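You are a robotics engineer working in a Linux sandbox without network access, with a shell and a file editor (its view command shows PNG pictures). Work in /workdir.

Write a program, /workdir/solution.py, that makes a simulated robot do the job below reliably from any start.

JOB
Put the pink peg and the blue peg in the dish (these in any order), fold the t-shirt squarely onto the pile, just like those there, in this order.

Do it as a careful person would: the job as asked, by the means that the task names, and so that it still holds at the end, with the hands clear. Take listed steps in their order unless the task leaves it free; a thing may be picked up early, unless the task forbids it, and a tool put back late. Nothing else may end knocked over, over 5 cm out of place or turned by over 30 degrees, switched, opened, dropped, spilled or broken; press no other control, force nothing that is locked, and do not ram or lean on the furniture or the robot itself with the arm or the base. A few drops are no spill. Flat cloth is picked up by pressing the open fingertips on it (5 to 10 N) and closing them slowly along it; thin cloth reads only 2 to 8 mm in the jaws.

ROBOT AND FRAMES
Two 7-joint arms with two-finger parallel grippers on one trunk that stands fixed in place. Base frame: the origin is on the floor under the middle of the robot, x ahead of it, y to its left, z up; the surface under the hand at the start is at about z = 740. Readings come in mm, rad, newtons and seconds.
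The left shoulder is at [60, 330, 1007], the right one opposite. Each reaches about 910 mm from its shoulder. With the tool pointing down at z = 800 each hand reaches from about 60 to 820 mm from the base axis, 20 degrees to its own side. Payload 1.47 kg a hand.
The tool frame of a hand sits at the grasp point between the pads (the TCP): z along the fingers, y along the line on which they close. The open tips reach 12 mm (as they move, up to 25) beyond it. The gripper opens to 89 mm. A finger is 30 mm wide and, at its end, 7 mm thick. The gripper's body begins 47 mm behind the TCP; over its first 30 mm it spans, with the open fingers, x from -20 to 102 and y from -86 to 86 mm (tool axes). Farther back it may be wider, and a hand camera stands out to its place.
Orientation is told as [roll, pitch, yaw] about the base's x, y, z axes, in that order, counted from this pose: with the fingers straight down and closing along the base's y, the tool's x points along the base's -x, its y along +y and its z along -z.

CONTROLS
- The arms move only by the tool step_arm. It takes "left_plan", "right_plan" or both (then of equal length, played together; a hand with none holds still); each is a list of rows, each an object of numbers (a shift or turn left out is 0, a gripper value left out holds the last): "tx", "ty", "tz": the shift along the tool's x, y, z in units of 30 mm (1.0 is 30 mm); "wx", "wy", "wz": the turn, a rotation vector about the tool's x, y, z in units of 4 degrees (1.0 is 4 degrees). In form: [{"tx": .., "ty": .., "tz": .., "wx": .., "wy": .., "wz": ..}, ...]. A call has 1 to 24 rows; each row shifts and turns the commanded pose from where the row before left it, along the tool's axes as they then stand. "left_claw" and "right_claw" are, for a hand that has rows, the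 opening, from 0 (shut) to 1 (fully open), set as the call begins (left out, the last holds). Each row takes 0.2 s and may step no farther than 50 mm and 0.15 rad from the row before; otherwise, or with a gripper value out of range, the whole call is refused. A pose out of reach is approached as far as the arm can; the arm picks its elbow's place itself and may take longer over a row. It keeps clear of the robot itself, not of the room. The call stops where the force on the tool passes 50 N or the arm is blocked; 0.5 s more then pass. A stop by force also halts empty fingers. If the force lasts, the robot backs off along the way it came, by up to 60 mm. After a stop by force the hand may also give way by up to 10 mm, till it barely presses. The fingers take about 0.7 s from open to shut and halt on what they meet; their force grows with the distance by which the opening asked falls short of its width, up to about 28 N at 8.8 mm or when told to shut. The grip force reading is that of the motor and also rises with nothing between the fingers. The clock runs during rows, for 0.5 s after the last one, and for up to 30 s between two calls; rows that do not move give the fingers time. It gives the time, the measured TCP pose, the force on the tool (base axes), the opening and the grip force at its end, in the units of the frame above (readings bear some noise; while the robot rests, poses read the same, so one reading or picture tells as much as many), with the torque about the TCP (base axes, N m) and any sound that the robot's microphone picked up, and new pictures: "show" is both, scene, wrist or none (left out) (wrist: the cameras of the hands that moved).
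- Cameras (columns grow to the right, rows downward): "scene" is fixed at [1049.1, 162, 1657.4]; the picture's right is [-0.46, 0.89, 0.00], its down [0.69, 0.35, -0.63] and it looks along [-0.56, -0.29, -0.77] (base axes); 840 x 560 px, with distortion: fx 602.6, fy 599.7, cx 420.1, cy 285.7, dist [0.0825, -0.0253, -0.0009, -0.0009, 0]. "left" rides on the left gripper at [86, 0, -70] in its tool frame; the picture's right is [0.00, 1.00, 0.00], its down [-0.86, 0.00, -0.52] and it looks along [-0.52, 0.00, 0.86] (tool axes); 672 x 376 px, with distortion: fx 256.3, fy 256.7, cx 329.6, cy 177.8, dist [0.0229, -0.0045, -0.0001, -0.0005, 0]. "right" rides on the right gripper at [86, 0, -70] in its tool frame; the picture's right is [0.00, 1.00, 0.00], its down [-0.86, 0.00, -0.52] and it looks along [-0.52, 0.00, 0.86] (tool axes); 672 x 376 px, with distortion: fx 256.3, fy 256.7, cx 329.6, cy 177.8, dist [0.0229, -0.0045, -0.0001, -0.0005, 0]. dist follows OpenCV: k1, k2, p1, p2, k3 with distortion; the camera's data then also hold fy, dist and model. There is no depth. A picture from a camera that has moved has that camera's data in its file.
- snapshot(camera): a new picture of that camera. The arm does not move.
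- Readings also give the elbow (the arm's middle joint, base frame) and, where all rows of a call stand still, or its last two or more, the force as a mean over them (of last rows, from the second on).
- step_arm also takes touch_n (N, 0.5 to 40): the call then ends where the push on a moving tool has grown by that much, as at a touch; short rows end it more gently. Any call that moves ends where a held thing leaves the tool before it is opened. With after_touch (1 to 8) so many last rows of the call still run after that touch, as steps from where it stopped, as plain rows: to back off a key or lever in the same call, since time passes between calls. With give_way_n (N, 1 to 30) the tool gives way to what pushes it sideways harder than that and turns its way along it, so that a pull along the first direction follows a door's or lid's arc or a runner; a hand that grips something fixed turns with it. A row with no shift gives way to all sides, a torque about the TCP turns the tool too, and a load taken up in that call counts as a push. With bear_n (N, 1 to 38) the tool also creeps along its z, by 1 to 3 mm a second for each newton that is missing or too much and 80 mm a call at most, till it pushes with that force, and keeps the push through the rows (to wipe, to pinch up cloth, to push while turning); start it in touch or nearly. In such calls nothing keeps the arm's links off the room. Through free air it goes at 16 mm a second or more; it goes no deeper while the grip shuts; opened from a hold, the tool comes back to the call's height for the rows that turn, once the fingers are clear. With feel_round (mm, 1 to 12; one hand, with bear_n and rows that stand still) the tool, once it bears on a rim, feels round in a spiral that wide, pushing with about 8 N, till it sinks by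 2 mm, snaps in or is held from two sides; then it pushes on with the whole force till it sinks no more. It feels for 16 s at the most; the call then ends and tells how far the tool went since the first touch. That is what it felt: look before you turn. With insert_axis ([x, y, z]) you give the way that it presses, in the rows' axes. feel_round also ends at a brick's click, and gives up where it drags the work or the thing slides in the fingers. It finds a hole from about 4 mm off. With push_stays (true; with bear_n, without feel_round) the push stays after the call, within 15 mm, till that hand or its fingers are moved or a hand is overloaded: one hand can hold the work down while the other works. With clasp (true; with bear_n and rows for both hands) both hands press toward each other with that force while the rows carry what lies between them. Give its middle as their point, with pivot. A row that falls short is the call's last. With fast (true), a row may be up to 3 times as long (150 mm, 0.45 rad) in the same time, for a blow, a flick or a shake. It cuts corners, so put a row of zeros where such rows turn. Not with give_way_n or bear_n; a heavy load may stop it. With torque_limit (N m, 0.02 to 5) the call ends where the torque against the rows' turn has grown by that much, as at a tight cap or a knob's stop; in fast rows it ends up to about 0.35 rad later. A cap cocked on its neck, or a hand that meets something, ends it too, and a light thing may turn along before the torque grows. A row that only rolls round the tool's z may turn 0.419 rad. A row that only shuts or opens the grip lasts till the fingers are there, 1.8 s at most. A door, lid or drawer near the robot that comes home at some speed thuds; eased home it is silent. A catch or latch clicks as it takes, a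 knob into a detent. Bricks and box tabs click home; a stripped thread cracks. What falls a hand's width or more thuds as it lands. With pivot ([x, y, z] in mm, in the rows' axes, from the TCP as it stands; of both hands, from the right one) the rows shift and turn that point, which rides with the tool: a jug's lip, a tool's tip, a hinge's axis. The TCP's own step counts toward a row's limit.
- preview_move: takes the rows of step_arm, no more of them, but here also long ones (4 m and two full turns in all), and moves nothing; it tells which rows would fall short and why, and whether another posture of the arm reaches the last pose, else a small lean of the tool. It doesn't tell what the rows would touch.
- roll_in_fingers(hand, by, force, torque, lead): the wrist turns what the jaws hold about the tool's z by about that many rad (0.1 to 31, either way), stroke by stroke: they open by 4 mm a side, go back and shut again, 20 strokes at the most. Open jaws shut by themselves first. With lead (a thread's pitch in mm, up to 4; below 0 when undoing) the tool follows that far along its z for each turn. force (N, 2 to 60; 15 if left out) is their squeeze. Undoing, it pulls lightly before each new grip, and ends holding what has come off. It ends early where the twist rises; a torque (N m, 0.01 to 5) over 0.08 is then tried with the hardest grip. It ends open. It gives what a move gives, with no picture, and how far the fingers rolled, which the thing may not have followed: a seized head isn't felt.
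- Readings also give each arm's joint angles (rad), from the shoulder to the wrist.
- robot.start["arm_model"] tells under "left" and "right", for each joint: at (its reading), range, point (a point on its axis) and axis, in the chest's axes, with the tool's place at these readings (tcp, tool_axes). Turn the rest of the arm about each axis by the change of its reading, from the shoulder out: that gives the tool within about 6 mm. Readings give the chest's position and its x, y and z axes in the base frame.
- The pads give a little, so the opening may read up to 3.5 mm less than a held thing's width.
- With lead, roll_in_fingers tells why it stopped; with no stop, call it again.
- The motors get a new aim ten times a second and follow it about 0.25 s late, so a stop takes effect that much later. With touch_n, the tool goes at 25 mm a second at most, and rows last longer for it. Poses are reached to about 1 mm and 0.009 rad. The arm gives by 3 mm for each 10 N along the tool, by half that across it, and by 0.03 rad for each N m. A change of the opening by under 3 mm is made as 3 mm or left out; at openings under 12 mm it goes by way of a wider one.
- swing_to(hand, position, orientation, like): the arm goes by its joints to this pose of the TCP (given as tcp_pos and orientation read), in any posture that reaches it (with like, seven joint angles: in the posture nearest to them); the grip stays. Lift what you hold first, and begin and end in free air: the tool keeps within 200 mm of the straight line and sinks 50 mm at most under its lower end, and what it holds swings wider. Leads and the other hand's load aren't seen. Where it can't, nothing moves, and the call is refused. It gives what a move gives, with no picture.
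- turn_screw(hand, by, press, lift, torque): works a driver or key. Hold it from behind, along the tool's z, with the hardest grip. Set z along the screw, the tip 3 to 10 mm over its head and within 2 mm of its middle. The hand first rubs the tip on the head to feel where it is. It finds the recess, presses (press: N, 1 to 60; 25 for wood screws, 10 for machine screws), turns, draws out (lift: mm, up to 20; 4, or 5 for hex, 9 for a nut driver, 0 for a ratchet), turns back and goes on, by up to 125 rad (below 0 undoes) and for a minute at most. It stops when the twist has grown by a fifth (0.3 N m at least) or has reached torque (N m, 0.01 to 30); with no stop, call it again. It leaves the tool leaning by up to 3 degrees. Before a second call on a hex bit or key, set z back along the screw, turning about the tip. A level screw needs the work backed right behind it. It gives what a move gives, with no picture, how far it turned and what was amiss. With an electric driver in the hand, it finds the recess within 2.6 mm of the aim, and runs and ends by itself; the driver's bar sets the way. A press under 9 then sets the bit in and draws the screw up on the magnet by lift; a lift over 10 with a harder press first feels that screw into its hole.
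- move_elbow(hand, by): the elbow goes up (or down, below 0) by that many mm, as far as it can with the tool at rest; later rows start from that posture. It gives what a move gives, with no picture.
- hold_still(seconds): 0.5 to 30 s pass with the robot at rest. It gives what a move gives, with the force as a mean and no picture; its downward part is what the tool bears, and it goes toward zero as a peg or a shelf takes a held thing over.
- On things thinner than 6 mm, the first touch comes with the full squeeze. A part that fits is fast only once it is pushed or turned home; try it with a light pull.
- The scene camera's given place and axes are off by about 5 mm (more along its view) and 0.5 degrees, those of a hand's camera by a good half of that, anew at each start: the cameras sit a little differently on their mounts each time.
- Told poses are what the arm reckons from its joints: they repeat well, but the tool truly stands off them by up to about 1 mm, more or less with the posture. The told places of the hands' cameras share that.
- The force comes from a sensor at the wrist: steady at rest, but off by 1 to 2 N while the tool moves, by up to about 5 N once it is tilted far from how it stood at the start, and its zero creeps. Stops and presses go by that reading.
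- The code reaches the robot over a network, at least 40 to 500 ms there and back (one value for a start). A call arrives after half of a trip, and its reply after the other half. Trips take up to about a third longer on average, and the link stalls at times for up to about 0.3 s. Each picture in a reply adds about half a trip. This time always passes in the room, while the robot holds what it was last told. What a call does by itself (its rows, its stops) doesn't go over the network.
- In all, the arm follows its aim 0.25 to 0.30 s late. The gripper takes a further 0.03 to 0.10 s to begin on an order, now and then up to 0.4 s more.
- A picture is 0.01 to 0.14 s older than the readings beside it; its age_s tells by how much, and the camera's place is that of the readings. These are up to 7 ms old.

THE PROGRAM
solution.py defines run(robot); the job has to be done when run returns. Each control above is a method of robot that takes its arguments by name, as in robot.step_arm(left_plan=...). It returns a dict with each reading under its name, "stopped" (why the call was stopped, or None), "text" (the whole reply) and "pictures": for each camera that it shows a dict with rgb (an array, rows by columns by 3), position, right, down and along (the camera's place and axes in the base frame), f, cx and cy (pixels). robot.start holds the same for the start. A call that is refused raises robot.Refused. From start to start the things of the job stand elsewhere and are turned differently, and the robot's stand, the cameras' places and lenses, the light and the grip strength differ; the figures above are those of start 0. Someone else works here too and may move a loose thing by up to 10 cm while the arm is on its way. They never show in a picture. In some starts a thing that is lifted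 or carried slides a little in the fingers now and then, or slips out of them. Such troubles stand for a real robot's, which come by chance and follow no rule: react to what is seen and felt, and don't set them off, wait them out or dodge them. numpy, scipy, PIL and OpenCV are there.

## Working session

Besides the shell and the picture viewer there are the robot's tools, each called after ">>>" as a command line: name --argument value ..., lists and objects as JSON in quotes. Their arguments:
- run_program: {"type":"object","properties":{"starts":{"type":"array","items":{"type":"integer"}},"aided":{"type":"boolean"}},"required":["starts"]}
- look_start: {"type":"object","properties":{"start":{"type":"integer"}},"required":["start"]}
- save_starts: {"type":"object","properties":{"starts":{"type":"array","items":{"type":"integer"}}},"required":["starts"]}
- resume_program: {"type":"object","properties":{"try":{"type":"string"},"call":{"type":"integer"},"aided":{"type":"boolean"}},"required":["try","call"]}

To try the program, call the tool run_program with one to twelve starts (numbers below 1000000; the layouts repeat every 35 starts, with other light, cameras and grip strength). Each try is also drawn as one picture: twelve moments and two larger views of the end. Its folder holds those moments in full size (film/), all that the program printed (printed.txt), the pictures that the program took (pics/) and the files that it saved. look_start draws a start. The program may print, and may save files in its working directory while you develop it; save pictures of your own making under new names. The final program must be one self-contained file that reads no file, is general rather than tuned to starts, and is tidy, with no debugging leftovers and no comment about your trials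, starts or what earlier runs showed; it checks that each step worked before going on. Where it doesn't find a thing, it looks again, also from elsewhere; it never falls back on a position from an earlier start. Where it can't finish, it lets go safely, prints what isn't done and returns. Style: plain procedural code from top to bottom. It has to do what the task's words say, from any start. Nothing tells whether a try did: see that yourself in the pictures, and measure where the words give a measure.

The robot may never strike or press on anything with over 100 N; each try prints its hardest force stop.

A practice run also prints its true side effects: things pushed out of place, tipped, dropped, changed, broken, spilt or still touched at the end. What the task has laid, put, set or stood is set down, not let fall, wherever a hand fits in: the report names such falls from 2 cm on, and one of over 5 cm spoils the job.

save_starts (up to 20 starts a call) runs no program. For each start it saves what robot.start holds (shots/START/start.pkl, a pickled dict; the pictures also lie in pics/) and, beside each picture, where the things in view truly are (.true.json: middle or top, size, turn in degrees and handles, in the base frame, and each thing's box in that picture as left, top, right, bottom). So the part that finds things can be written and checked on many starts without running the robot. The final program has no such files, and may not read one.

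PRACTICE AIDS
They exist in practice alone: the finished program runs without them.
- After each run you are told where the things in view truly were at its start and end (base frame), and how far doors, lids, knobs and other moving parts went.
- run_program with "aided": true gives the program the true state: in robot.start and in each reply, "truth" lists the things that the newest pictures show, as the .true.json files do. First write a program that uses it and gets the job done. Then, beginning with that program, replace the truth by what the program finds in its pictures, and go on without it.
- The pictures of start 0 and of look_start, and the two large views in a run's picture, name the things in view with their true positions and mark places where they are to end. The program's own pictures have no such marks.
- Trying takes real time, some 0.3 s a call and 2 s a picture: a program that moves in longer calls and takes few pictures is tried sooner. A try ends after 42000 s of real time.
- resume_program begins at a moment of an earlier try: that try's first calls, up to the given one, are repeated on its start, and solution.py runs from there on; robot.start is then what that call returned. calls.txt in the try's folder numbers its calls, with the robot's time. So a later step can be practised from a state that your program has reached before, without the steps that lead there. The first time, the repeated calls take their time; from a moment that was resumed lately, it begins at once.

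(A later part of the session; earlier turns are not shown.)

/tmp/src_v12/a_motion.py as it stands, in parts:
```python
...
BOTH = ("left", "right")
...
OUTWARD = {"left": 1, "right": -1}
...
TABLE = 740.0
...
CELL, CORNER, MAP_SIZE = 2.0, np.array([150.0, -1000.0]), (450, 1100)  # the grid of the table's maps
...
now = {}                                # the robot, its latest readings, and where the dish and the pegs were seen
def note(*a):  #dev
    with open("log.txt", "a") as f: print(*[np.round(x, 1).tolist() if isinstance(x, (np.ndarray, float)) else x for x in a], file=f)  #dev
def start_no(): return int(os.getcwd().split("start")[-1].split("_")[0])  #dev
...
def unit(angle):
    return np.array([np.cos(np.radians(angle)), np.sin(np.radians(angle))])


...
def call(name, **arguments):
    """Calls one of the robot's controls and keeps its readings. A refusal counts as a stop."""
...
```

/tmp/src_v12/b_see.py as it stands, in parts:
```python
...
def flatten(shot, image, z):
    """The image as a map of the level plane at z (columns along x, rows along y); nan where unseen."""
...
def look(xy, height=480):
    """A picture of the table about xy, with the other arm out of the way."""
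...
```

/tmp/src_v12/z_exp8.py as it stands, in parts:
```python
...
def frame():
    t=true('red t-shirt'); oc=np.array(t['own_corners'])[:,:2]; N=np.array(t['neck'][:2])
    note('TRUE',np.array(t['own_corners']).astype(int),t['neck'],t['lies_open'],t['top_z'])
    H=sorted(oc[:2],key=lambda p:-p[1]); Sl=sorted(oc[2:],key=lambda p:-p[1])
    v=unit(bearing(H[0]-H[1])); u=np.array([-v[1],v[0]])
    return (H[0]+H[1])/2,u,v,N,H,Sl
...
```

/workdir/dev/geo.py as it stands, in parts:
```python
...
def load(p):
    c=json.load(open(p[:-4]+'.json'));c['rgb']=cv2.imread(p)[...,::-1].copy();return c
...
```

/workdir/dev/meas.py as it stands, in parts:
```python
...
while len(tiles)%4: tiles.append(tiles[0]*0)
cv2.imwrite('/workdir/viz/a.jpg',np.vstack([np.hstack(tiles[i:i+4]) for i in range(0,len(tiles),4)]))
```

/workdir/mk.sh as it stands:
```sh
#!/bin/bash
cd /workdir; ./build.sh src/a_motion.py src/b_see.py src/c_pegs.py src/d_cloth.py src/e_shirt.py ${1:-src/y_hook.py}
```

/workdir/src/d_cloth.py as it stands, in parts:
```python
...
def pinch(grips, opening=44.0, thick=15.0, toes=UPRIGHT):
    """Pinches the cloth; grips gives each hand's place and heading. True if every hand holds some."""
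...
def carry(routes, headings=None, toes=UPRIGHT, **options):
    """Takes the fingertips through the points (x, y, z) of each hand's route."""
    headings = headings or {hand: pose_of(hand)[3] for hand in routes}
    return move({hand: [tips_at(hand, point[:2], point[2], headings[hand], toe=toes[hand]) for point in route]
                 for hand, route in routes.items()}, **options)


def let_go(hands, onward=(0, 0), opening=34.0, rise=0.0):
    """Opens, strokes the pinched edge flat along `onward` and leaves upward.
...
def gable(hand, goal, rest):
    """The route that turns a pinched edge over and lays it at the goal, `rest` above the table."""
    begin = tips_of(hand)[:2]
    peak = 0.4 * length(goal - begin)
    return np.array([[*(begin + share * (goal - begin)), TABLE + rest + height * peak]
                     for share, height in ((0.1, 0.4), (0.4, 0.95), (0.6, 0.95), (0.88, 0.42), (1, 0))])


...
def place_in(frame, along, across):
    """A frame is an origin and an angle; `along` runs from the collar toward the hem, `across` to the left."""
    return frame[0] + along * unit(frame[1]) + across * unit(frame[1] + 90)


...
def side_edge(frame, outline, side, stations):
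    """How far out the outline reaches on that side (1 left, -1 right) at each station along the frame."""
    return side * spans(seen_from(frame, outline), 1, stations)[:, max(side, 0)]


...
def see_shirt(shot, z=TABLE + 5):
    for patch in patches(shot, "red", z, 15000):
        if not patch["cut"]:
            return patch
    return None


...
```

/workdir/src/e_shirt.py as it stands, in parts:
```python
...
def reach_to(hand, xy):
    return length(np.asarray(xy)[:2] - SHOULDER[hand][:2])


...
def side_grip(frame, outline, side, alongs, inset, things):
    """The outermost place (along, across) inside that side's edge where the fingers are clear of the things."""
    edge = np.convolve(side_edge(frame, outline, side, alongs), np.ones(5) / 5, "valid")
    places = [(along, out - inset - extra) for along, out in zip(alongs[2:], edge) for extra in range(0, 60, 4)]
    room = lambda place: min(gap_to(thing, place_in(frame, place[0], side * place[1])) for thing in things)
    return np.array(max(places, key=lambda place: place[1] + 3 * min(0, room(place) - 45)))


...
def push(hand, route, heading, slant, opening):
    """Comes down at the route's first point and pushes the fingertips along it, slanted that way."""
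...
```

View /workdir/viz/b.jpg

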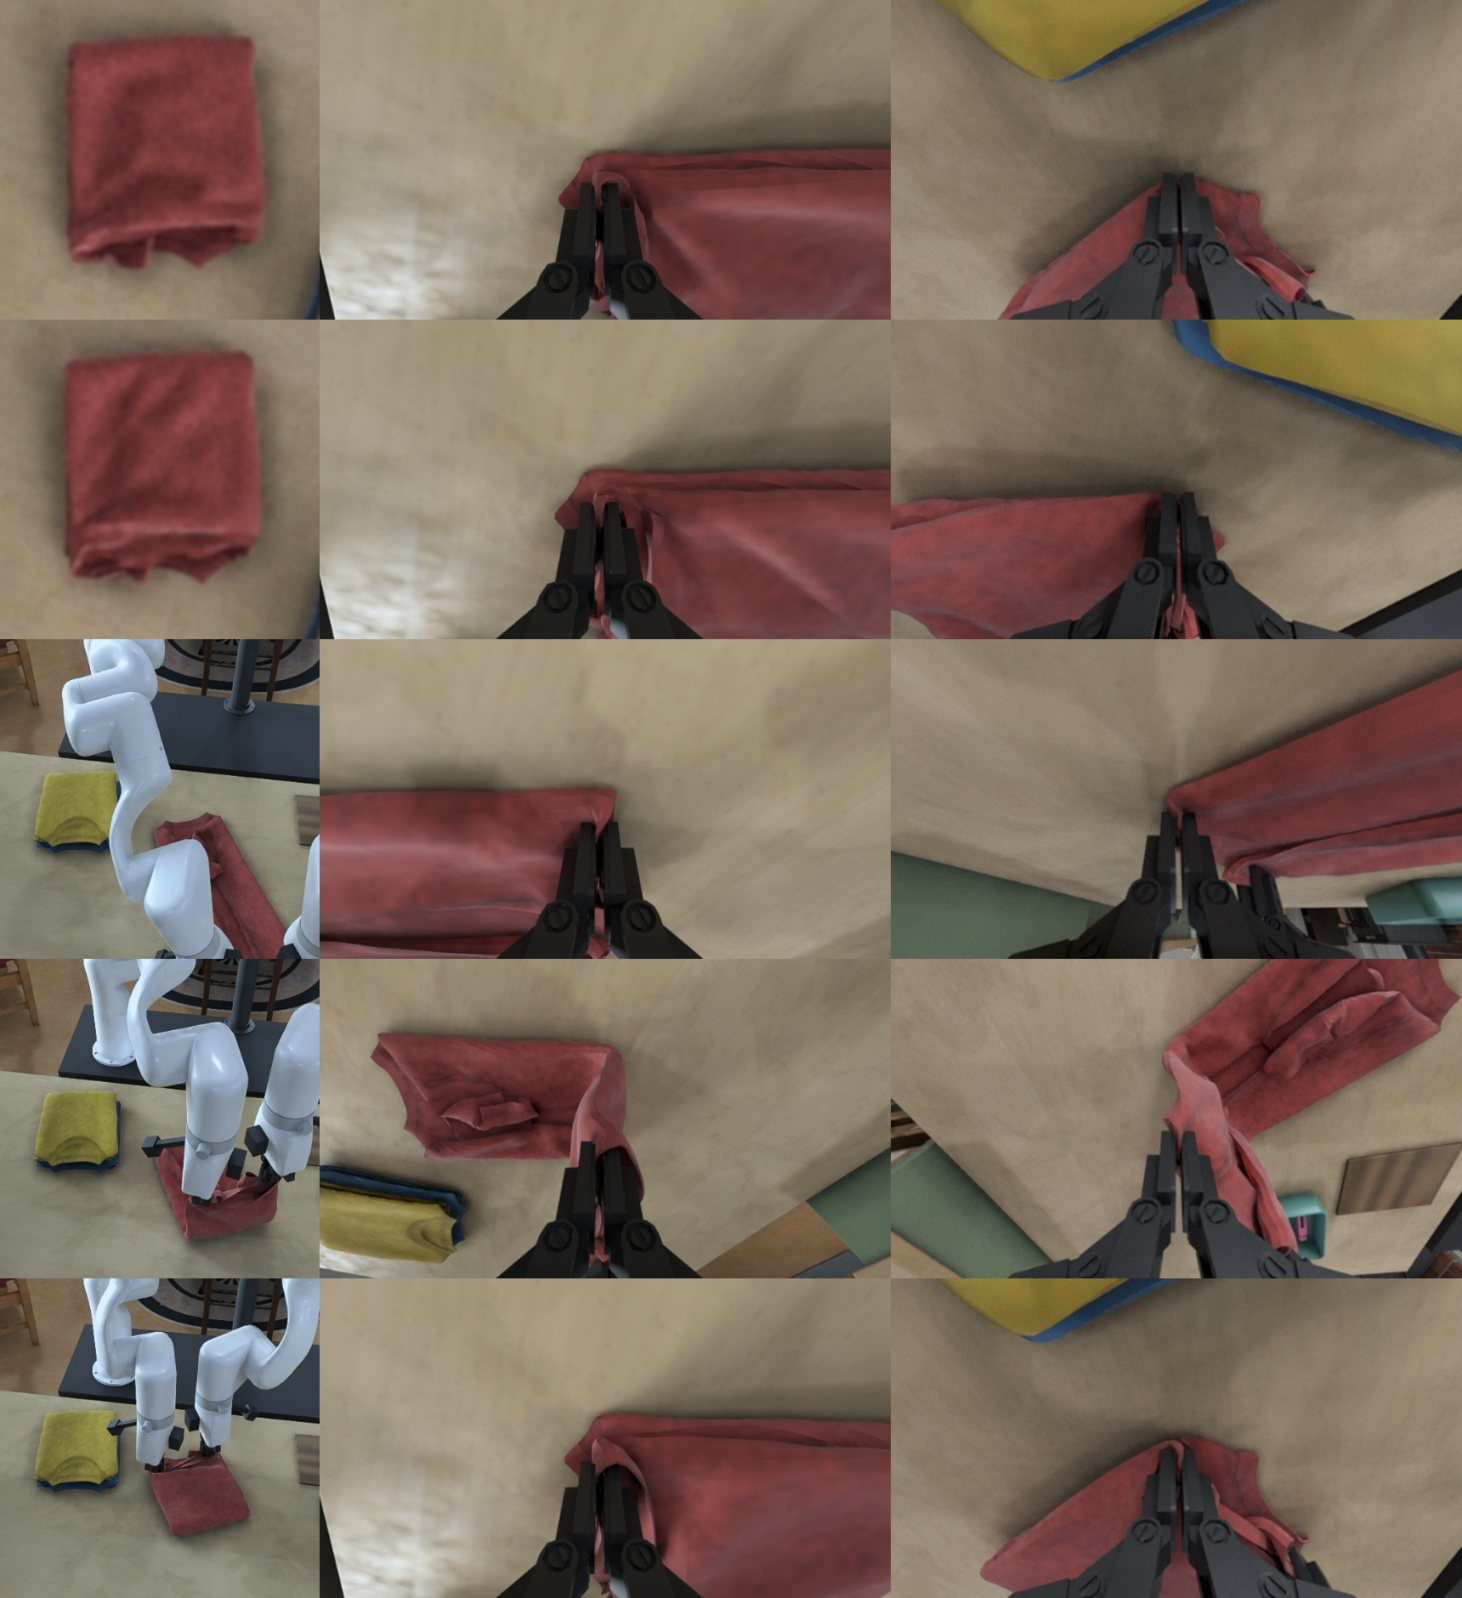

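```bash
cd /workdir && cat > src/z_side.py <<'EOF'
def shots(tag, cams=("left", "right")):
    for c in cams:
        cv2.imwrite(f"y_{tag}_{c}.png", call("snapshot", camera=c)["pictures"][c]["rgb"][..., ::-1])

def variant():
    lines = open("/workdir/queue.txt").read().strip().split("\n")
    open("/workdir/queue.txt", "w").write("\n".join(lines[1:]))
    note("VARIANT", lines[0])
    return eval("dict(%s)" % lines[0])

def top_view(frame, name, a=(250, -235), w=170):
    shot = look(frame[0])
    al, ac = np.meshgrid(np.arange(a[0], a[1], -1.), np.arange(w, -w, -1.), indexing="ij")
    xy = frame[0] + al[..., None] * unit(frame[1]) + ac[..., None] * unit(frame[1] + 90)
    cells = ((xy - CORNER) / CELL).astype("f4")
    im = cv2.remap(np.nan_to_num(flatten(shot, shot["rgb"].astype("f4"), 748)), cells[..., 0], cells[..., 1], cv2.INTER_CUBIC)
    cv2.imwrite(name, np.clip(im, 0, 255).astype("u1")[..., ::-1])
    return see_shirt(shot)["outline"]

def dev_hook(robot):
    now["tag"] = "side"
    v = variant()
    (frame, side, grip, goal, opening, rest), outline, things, collar, hem, now["mat"] = pickle.load(open("/workdir/dev/side_%d.pkl" % start_no(), "rb"))
    edge = lambda along: side_edge(frame, outline, side, [along])[0]
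    env = dict(hem=hem, edge=edge, g=grip, to=goal)
    at = lambda along, across, up: [*place_in(frame, along, side * across), TABLE + up]
    inward = -side * unit(frame[1] + 90)
    hand = min(BOTH, key=lambda hand: max(reach_to(hand, at(*grip, 0)), reach_to(hand, at(*goal, 0)) - 70, 690) - side * OUTWARD[hand])
    if "sweep" in v:
        push(hand, [at(*p) for p in eval(v["sweep"], env)], frame[1], v.get("slant", 20), 0)
        outline = top_view(frame, "z0.png")
        grip = env["g"] = side_grip(frame, outline, side, np.arange(hem - 90, hem - 8, 4), 5, things)
    if "grip" in v: grip = env["g"] = eval(v["grip"], env)
    note("GRIP", hand, np.array(grip), np.array(goal))
    if pinch({hand: (place_in(frame, grip[0], side * grip[1]), frame[1] + v.get("turn", 0))}, v.get("open", opening), thick=25):
        route = [at(*p) for p in eval(v["route"], env)] if "route" in v else gable(hand, place_in(frame, goal[0], side * goal[1]), rest)
        k = v.get("see", 0)
        if k:
            carry({hand: route[:k]}, {hand: frame[1]}, step=35); shots("a", [hand])
        carry({hand: route[k:]}, {hand: frame[1]}, step=35)
    let_go([hand], 8 * inward, 30)
    top_view(frame, "z1.png")
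    return True
EOF
cat > queue.txt <<'EOF'
see=2,route="[(g[0]+6,g[1]+5,45),(g[0]+20,85,100),(hem-12,45,75),(hem-14,17,11)]"
EOF
./mk.sh src/z_side.py
```

```text
built
```

>>> resume_program --try "061_start1433" --call 114

```text
start 1433: the program ran to its end; ended at 201 s after 13 calls; force stops 0; side effects: none; picture: runs/062_start1433/film.png
truly, at the start (base frame, mm): pink peg middle [279.0, 323.0, 754.0], turned -116.0 degrees; line dish top [490.0, 335.0, 744.0], turned -95.0 degrees; blue peg middle [342.0, 293.0, 754.0], turned -116.0 degrees; red t-shirt middle [730.0, -404.0, 772.0], its own corners (two of the hem, then the upper outer ends) [[654.0, -425.0, 741.0], [723.0, -402.0, 741.0], [799.0, -490.0, 741.0], [660.0, -340.0, 741.0]], the middle of its top edge [817.0, -408.0, 745.0], 20% lying open; folded yellow t-shirt middle [375.0, -276.0, 771.0], turned -110.0 degrees; folded blue t-shirt middle [384.0, -272.0, 750.0], turned -113.0 degrees; wooden mat middle [311.0, 308.0, 743.0], turned -116.0 degrees; dish middle [490.0, 335.0, 760.0], turned -95.0 degrees
truly, at the end (base frame, mm): pink peg middle [468.0, 338.0, 752.0], turned -96.0 degrees; line dish top [487.0, 335.0, 744.0], turned -95.0 degrees; blue peg middle [498.0, 335.0, 752.0], turned -97.0 degrees; red t-shirt middle [485.0, 105.0, 747.0], its own corners (two of the hem, then the upper outer ends) [[653.0, 291.0, 753.0], [691.0, 112.0, 768.0], [401.0, 67.0, 752.0], [369.0, 228.0, 754.0]], the middle of its top edge [303.0, 21.0, 742.0], 73% lying open
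```

```bash
cd /workdir; cat > dev/zv.py <<'EOF'
# zv.py runs : z*.png and y_a*.png of resumed runs side by side
import sys,glob,cv2,numpy as np,os
T=[]
for r in sys.argv[1:]:
    d=glob.glob(f'/workdir/runs/{r}_start*')[0]
    for f in sorted(glob.glob(d+'/y_*.png'))*(os.environ.get('Y')=='1')+sorted(glob.glob(d+'/z*.png')):
        im=cv2.imread(f); H=485
        if 'y_' in f: im=im[:,130:540]
        im=cv2.resize(im,None,fx=H/im.shape[0],fy=H/im.shape[0],interpolation=cv2.INTER_CUBIC); im=np.clip(im*1.25,0,255).astype('u1')
        cv2.putText(im,r+' '+f.split('/')[-1][:-4],(2,14),0,.5,(0,0,0),1); T.append(im)
rows=[[]]
for t in T:
    if sum(x.shape[1] for x in rows[-1])+t.shape[1]>1750: rows.append([])
    rows[-1].append(t)
W=max(sum(x.shape[1] for x in r) for r in rows)
cv2.imwrite('/workdir/viz/a.jpg',np.vstack([np.pad(np.hstack(r),((0,0),(0,W-sum(x.shape[1] for x in r)),(0,0))) for r in rows]))
EOF
rm -f viz/a.jpg; Y=1 python dev/zv.py 062; cut -c1-200 runs/062*/log.txt
```

```text
VARIANT see=2,route="[(g[0]+6,g[1]+5,45),(g[0]+20,85,100),(hem-12,45,75),(hem-14,17,11)]"
GRIP left [175.6, 128.0] [195.6, 17.0]
#1 swin t=184.5 real=6  
#2 step t=186.0 real=7 l [697, 6, 790, 16, 5, 1] F[-0.1, 0.3, -0.2] w24.4  
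#3 step t=187.9 real=23 l [698, 5, 771, 16, 5, 1] F[0.3, -0.1, 1.4] w24.4 stopped in row 7 (left hand): the force on the tool changed by as much as was asked; the commanded p 
#4 step t=188.7 real=9 l [698, 6, 771, 16, 5, 1] F[0.0, 0.2, 3.0] w24.4  
#5 step t=190.3 real=23 l [698, 6, 770, 16, 5, 1] F[0.0, 0.8, 2.6] w2.4  
#6 step t=192.1 real=25 l [705, 53, 865, 16, 2, -1] F[0.6, 0.1, 0.0] w2.4  
#7 snap t=192.1 real=2  PIC
#8 step t=194.4 real=33 l [693, 120, 774, 16, 0, 0] F[-0.4, 0.4, 0.0] w2.4  
#9 step t=195.4 real=15 l [693, 120, 774, 16, 0, 0] F[-0.3, 0.6, -0.4] w29.5  
#10 step t=197.2 real=17 l [689, 130, 893, 16, 0, 0] F[0.1, 0.4, 0.4] w29.5  
#11 swin t=199.2 real=3  
#12 step t=200.6 real=3 l [430, 81, 1220, 0, 31, 0] F[-0.1, 0.2, -0.4] w88.8  
#13 snap t=200.6 real=1  PIC
```

View /workdir/viz/a.jpg

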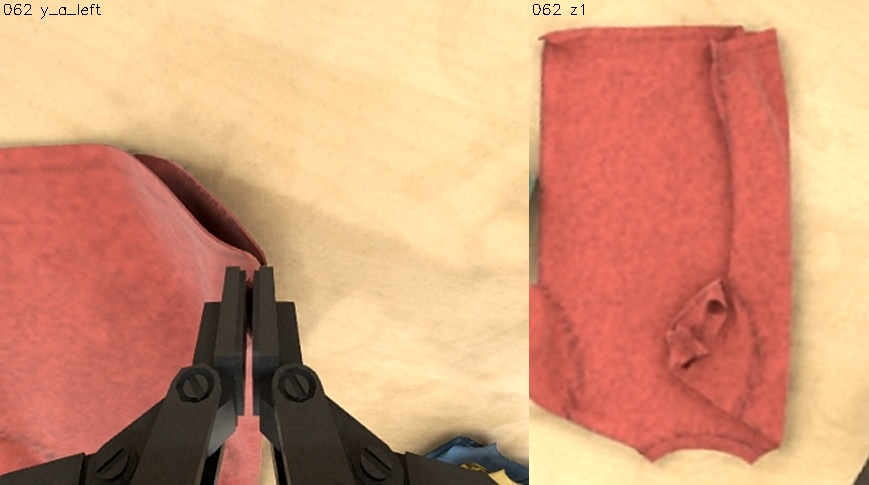

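```bash
cd /workdir && cat > queue.txt <<'EOF'
base=1
route="[(g[0]+6,g[1]+5,45),(g[0]+20,85,100),(hem-12,40,75),(hem-14,5,11)]"
route="[(g[0]+6,g[1]+10,50),(g[0]+20,90,120),(hem-8,40,95),(hem-12,8,11)]"
EOF
```

```text
(no output)
```

>>> resume_program --try "061_start1433" --call 114

```text
start 1433: the program ran to its end; ended at 199 s after 11 calls; force stops 0; side effects: none; picture: runs/063_start1433/film.png
truly, at the start (base frame, mm): pink peg middle [279.0, 323.0, 754.0], turned -116.0 degrees; line dish top [490.0, 335.0, 744.0], turned -95.0 degrees; blue peg middle [342.0, 293.0, 754.0], turned -116.0 degrees; red t-shirt middle [730.0, -404.0, 772.0], its own corners (two of the hem, then the upper outer ends) [[654.0, -425.0, 741.0], [723.0, -402.0, 741.0], [799.0, -490.0, 741.0], [660.0, -340.0, 741.0]], the middle of its top edge [817.0, -408.0, 745.0], 20% lying open; folded yellow t-shirt middle [375.0, -276.0, 771.0], turned -110.0 degrees; folded blue t-shirt middle [384.0, -272.0, 750.0], turned -113.0 degrees; wooden mat middle [311.0, 308.0, 743.0], turned -116.0 degrees; dish middle [490.0, 335.0, 760.0], turned -95.0 degrees
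truly, at the end (base frame, mm): pink peg middle [468.0, 338.0, 752.0], turned -96.0 degrees; line dish top [487.0, 335.0, 744.0], turned -95.0 degrees; blue peg middle [498.0, 335.0, 752.0], turned -97.0 degrees; red t-shirt middle [483.0, 105.0, 747.0], its own corners (two of the hem, then the upper outer ends) [[653.0, 290.0, 753.0], [690.0, 109.0, 758.0], [393.0, 70.0, 752.0], [369.0, 227.0, 754.0]], the middle of its top edge [302.0, 21.0, 742.0], 71% lying open
```

>>> resume_program --try "061_start1433" --call 114

```text
start 1433: the program ran to its end; ended at 200 s after 11 calls; force stops 0; side effects: none; picture: runs/064_start1433/film.png
truly, at the start (base frame, mm): pink peg middle [279.0, 323.0, 754.0], turned -116.0 degrees; line dish top [490.0, 335.0, 744.0], turned -95.0 degrees; blue peg middle [342.0, 293.0, 754.0], turned -116.0 degrees; red t-shirt middle [730.0, -404.0, 772.0], its own corners (two of the hem, then the upper outer ends) [[654.0, -425.0, 741.0], [723.0, -402.0, 741.0], [799.0, -490.0, 741.0], [660.0, -340.0, 741.0]], the middle of its top edge [817.0, -408.0, 745.0], 20% lying open; folded yellow t-shirt middle [375.0, -276.0, 771.0], turned -110.0 degrees; folded blue t-shirt middle [384.0, -272.0, 750.0], turned -113.0 degrees; wooden mat middle [311.0, 308.0, 743.0], turned -116.0 degrees; dish middle [490.0, 335.0, 760.0], turned -95.0 degrees
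truly, at the end (base frame, mm): pink peg middle [468.0, 338.0, 752.0], turned -96.0 degrees; line dish top [487.0, 335.0, 744.0], turned -95.0 degrees; blue peg middle [498.0, 335.0, 752.0], turned -97.0 degrees; red t-shirt middle [485.0, 107.0, 747.0], its own corners (two of the hem, then the upper outer ends) [[653.0, 291.0, 753.0], [692.0, 127.0, 766.0], [402.0, 67.0, 752.0], [369.0, 227.0, 754.0]], the middle of its top edge [304.0, 21.0, 742.0], 71% lying open
```

>>> resume_program --try "061_start1433" --call 114

```text
start 1433: the program ran to its end; ended at 200 s after 11 calls; force stops 0; side effects: none; picture: runs/065_start1433/film.png
truly, at the start (base frame, mm): pink peg middle [279.0, 323.0, 754.0], turned -116.0 degrees; line dish top [490.0, 335.0, 744.0], turned -95.0 degrees; blue peg middle [342.0, 293.0, 754.0], turned -116.0 degrees; red t-shirt middle [730.0, -404.0, 772.0], its own corners (two of the hem, then the upper outer ends) [[654.0, -425.0, 741.0], [723.0, -402.0, 741.0], [799.0, -490.0, 741.0], [660.0, -340.0, 741.0]], the middle of its top edge [817.0, -408.0, 745.0], 20% lying open; folded yellow t-shirt middle [375.0, -276.0, 771.0], turned -110.0 degrees; folded blue t-shirt middle [384.0, -272.0, 750.0], turned -113.0 degrees; wooden mat middle [311.0, 308.0, 743.0], turned -116.0 degrees; dish middle [490.0, 335.0, 760.0], turned -95.0 degrees
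truly, at the end (base frame, mm): pink peg middle [468.0, 338.0, 752.0], turned -96.0 degrees; line dish top [487.0, 335.0, 744.0], turned -95.0 degrees; blue peg middle [498.0, 335.0, 752.0], turned -97.0 degrees; red t-shirt middle [490.0, 105.0, 747.0], its own corners (two of the hem, then the upper outer ends) [[654.0, 294.0, 753.0], [694.0, 128.0, 760.0], [410.0, 65.0, 752.0], [370.0, 228.0, 753.0]], the middle of its top edge [311.0, 17.0, 742.0], 73% lying open
```

```bash
cd /workdir; rm -f viz/a.jpg; python dev/zv.py 062 063 064 065; grep -h -E "VARIANT|^#5" runs/06[2-5]*/log.txt | cut -c1-150
```

```text
VARIANT see=2,route="[(g[0]+6,g[1]+5,45),(g[0]+20,85,100),(hem-12,45,75),(hem-14,17,11)]"
#5 step t=190.3 real=23 l [698, 6, 770, 16, 5, 1] F[0.0, 0.8, 2.6] w2.4  
VARIANT base=1
#5 step t=190.1 real=23 l [697, 7, 770, 16, 5, 1] F[-0.1, 1.0, 3.5] w2.4  
VARIANT route="[(g[0]+6,g[1]+5,45),(g[0]+20,85,100),(hem-12,40,75),(hem-14,5,11)]"
#5 step t=190.1 real=22 l [697, 7, 770, 16, 5, 1] F[-0.1, 1.0, 3.5] w2.4  
VARIANT route="[(g[0]+6,g[1]+10,50),(g[0]+20,90,120),(hem-8,40,95),(hem-12,8,11)]"
#5 step t=190.2 real=31 l [696, 6, 769, 16, 5, 1] F[-0.4, 0.5, 2.6] w2.4  
```

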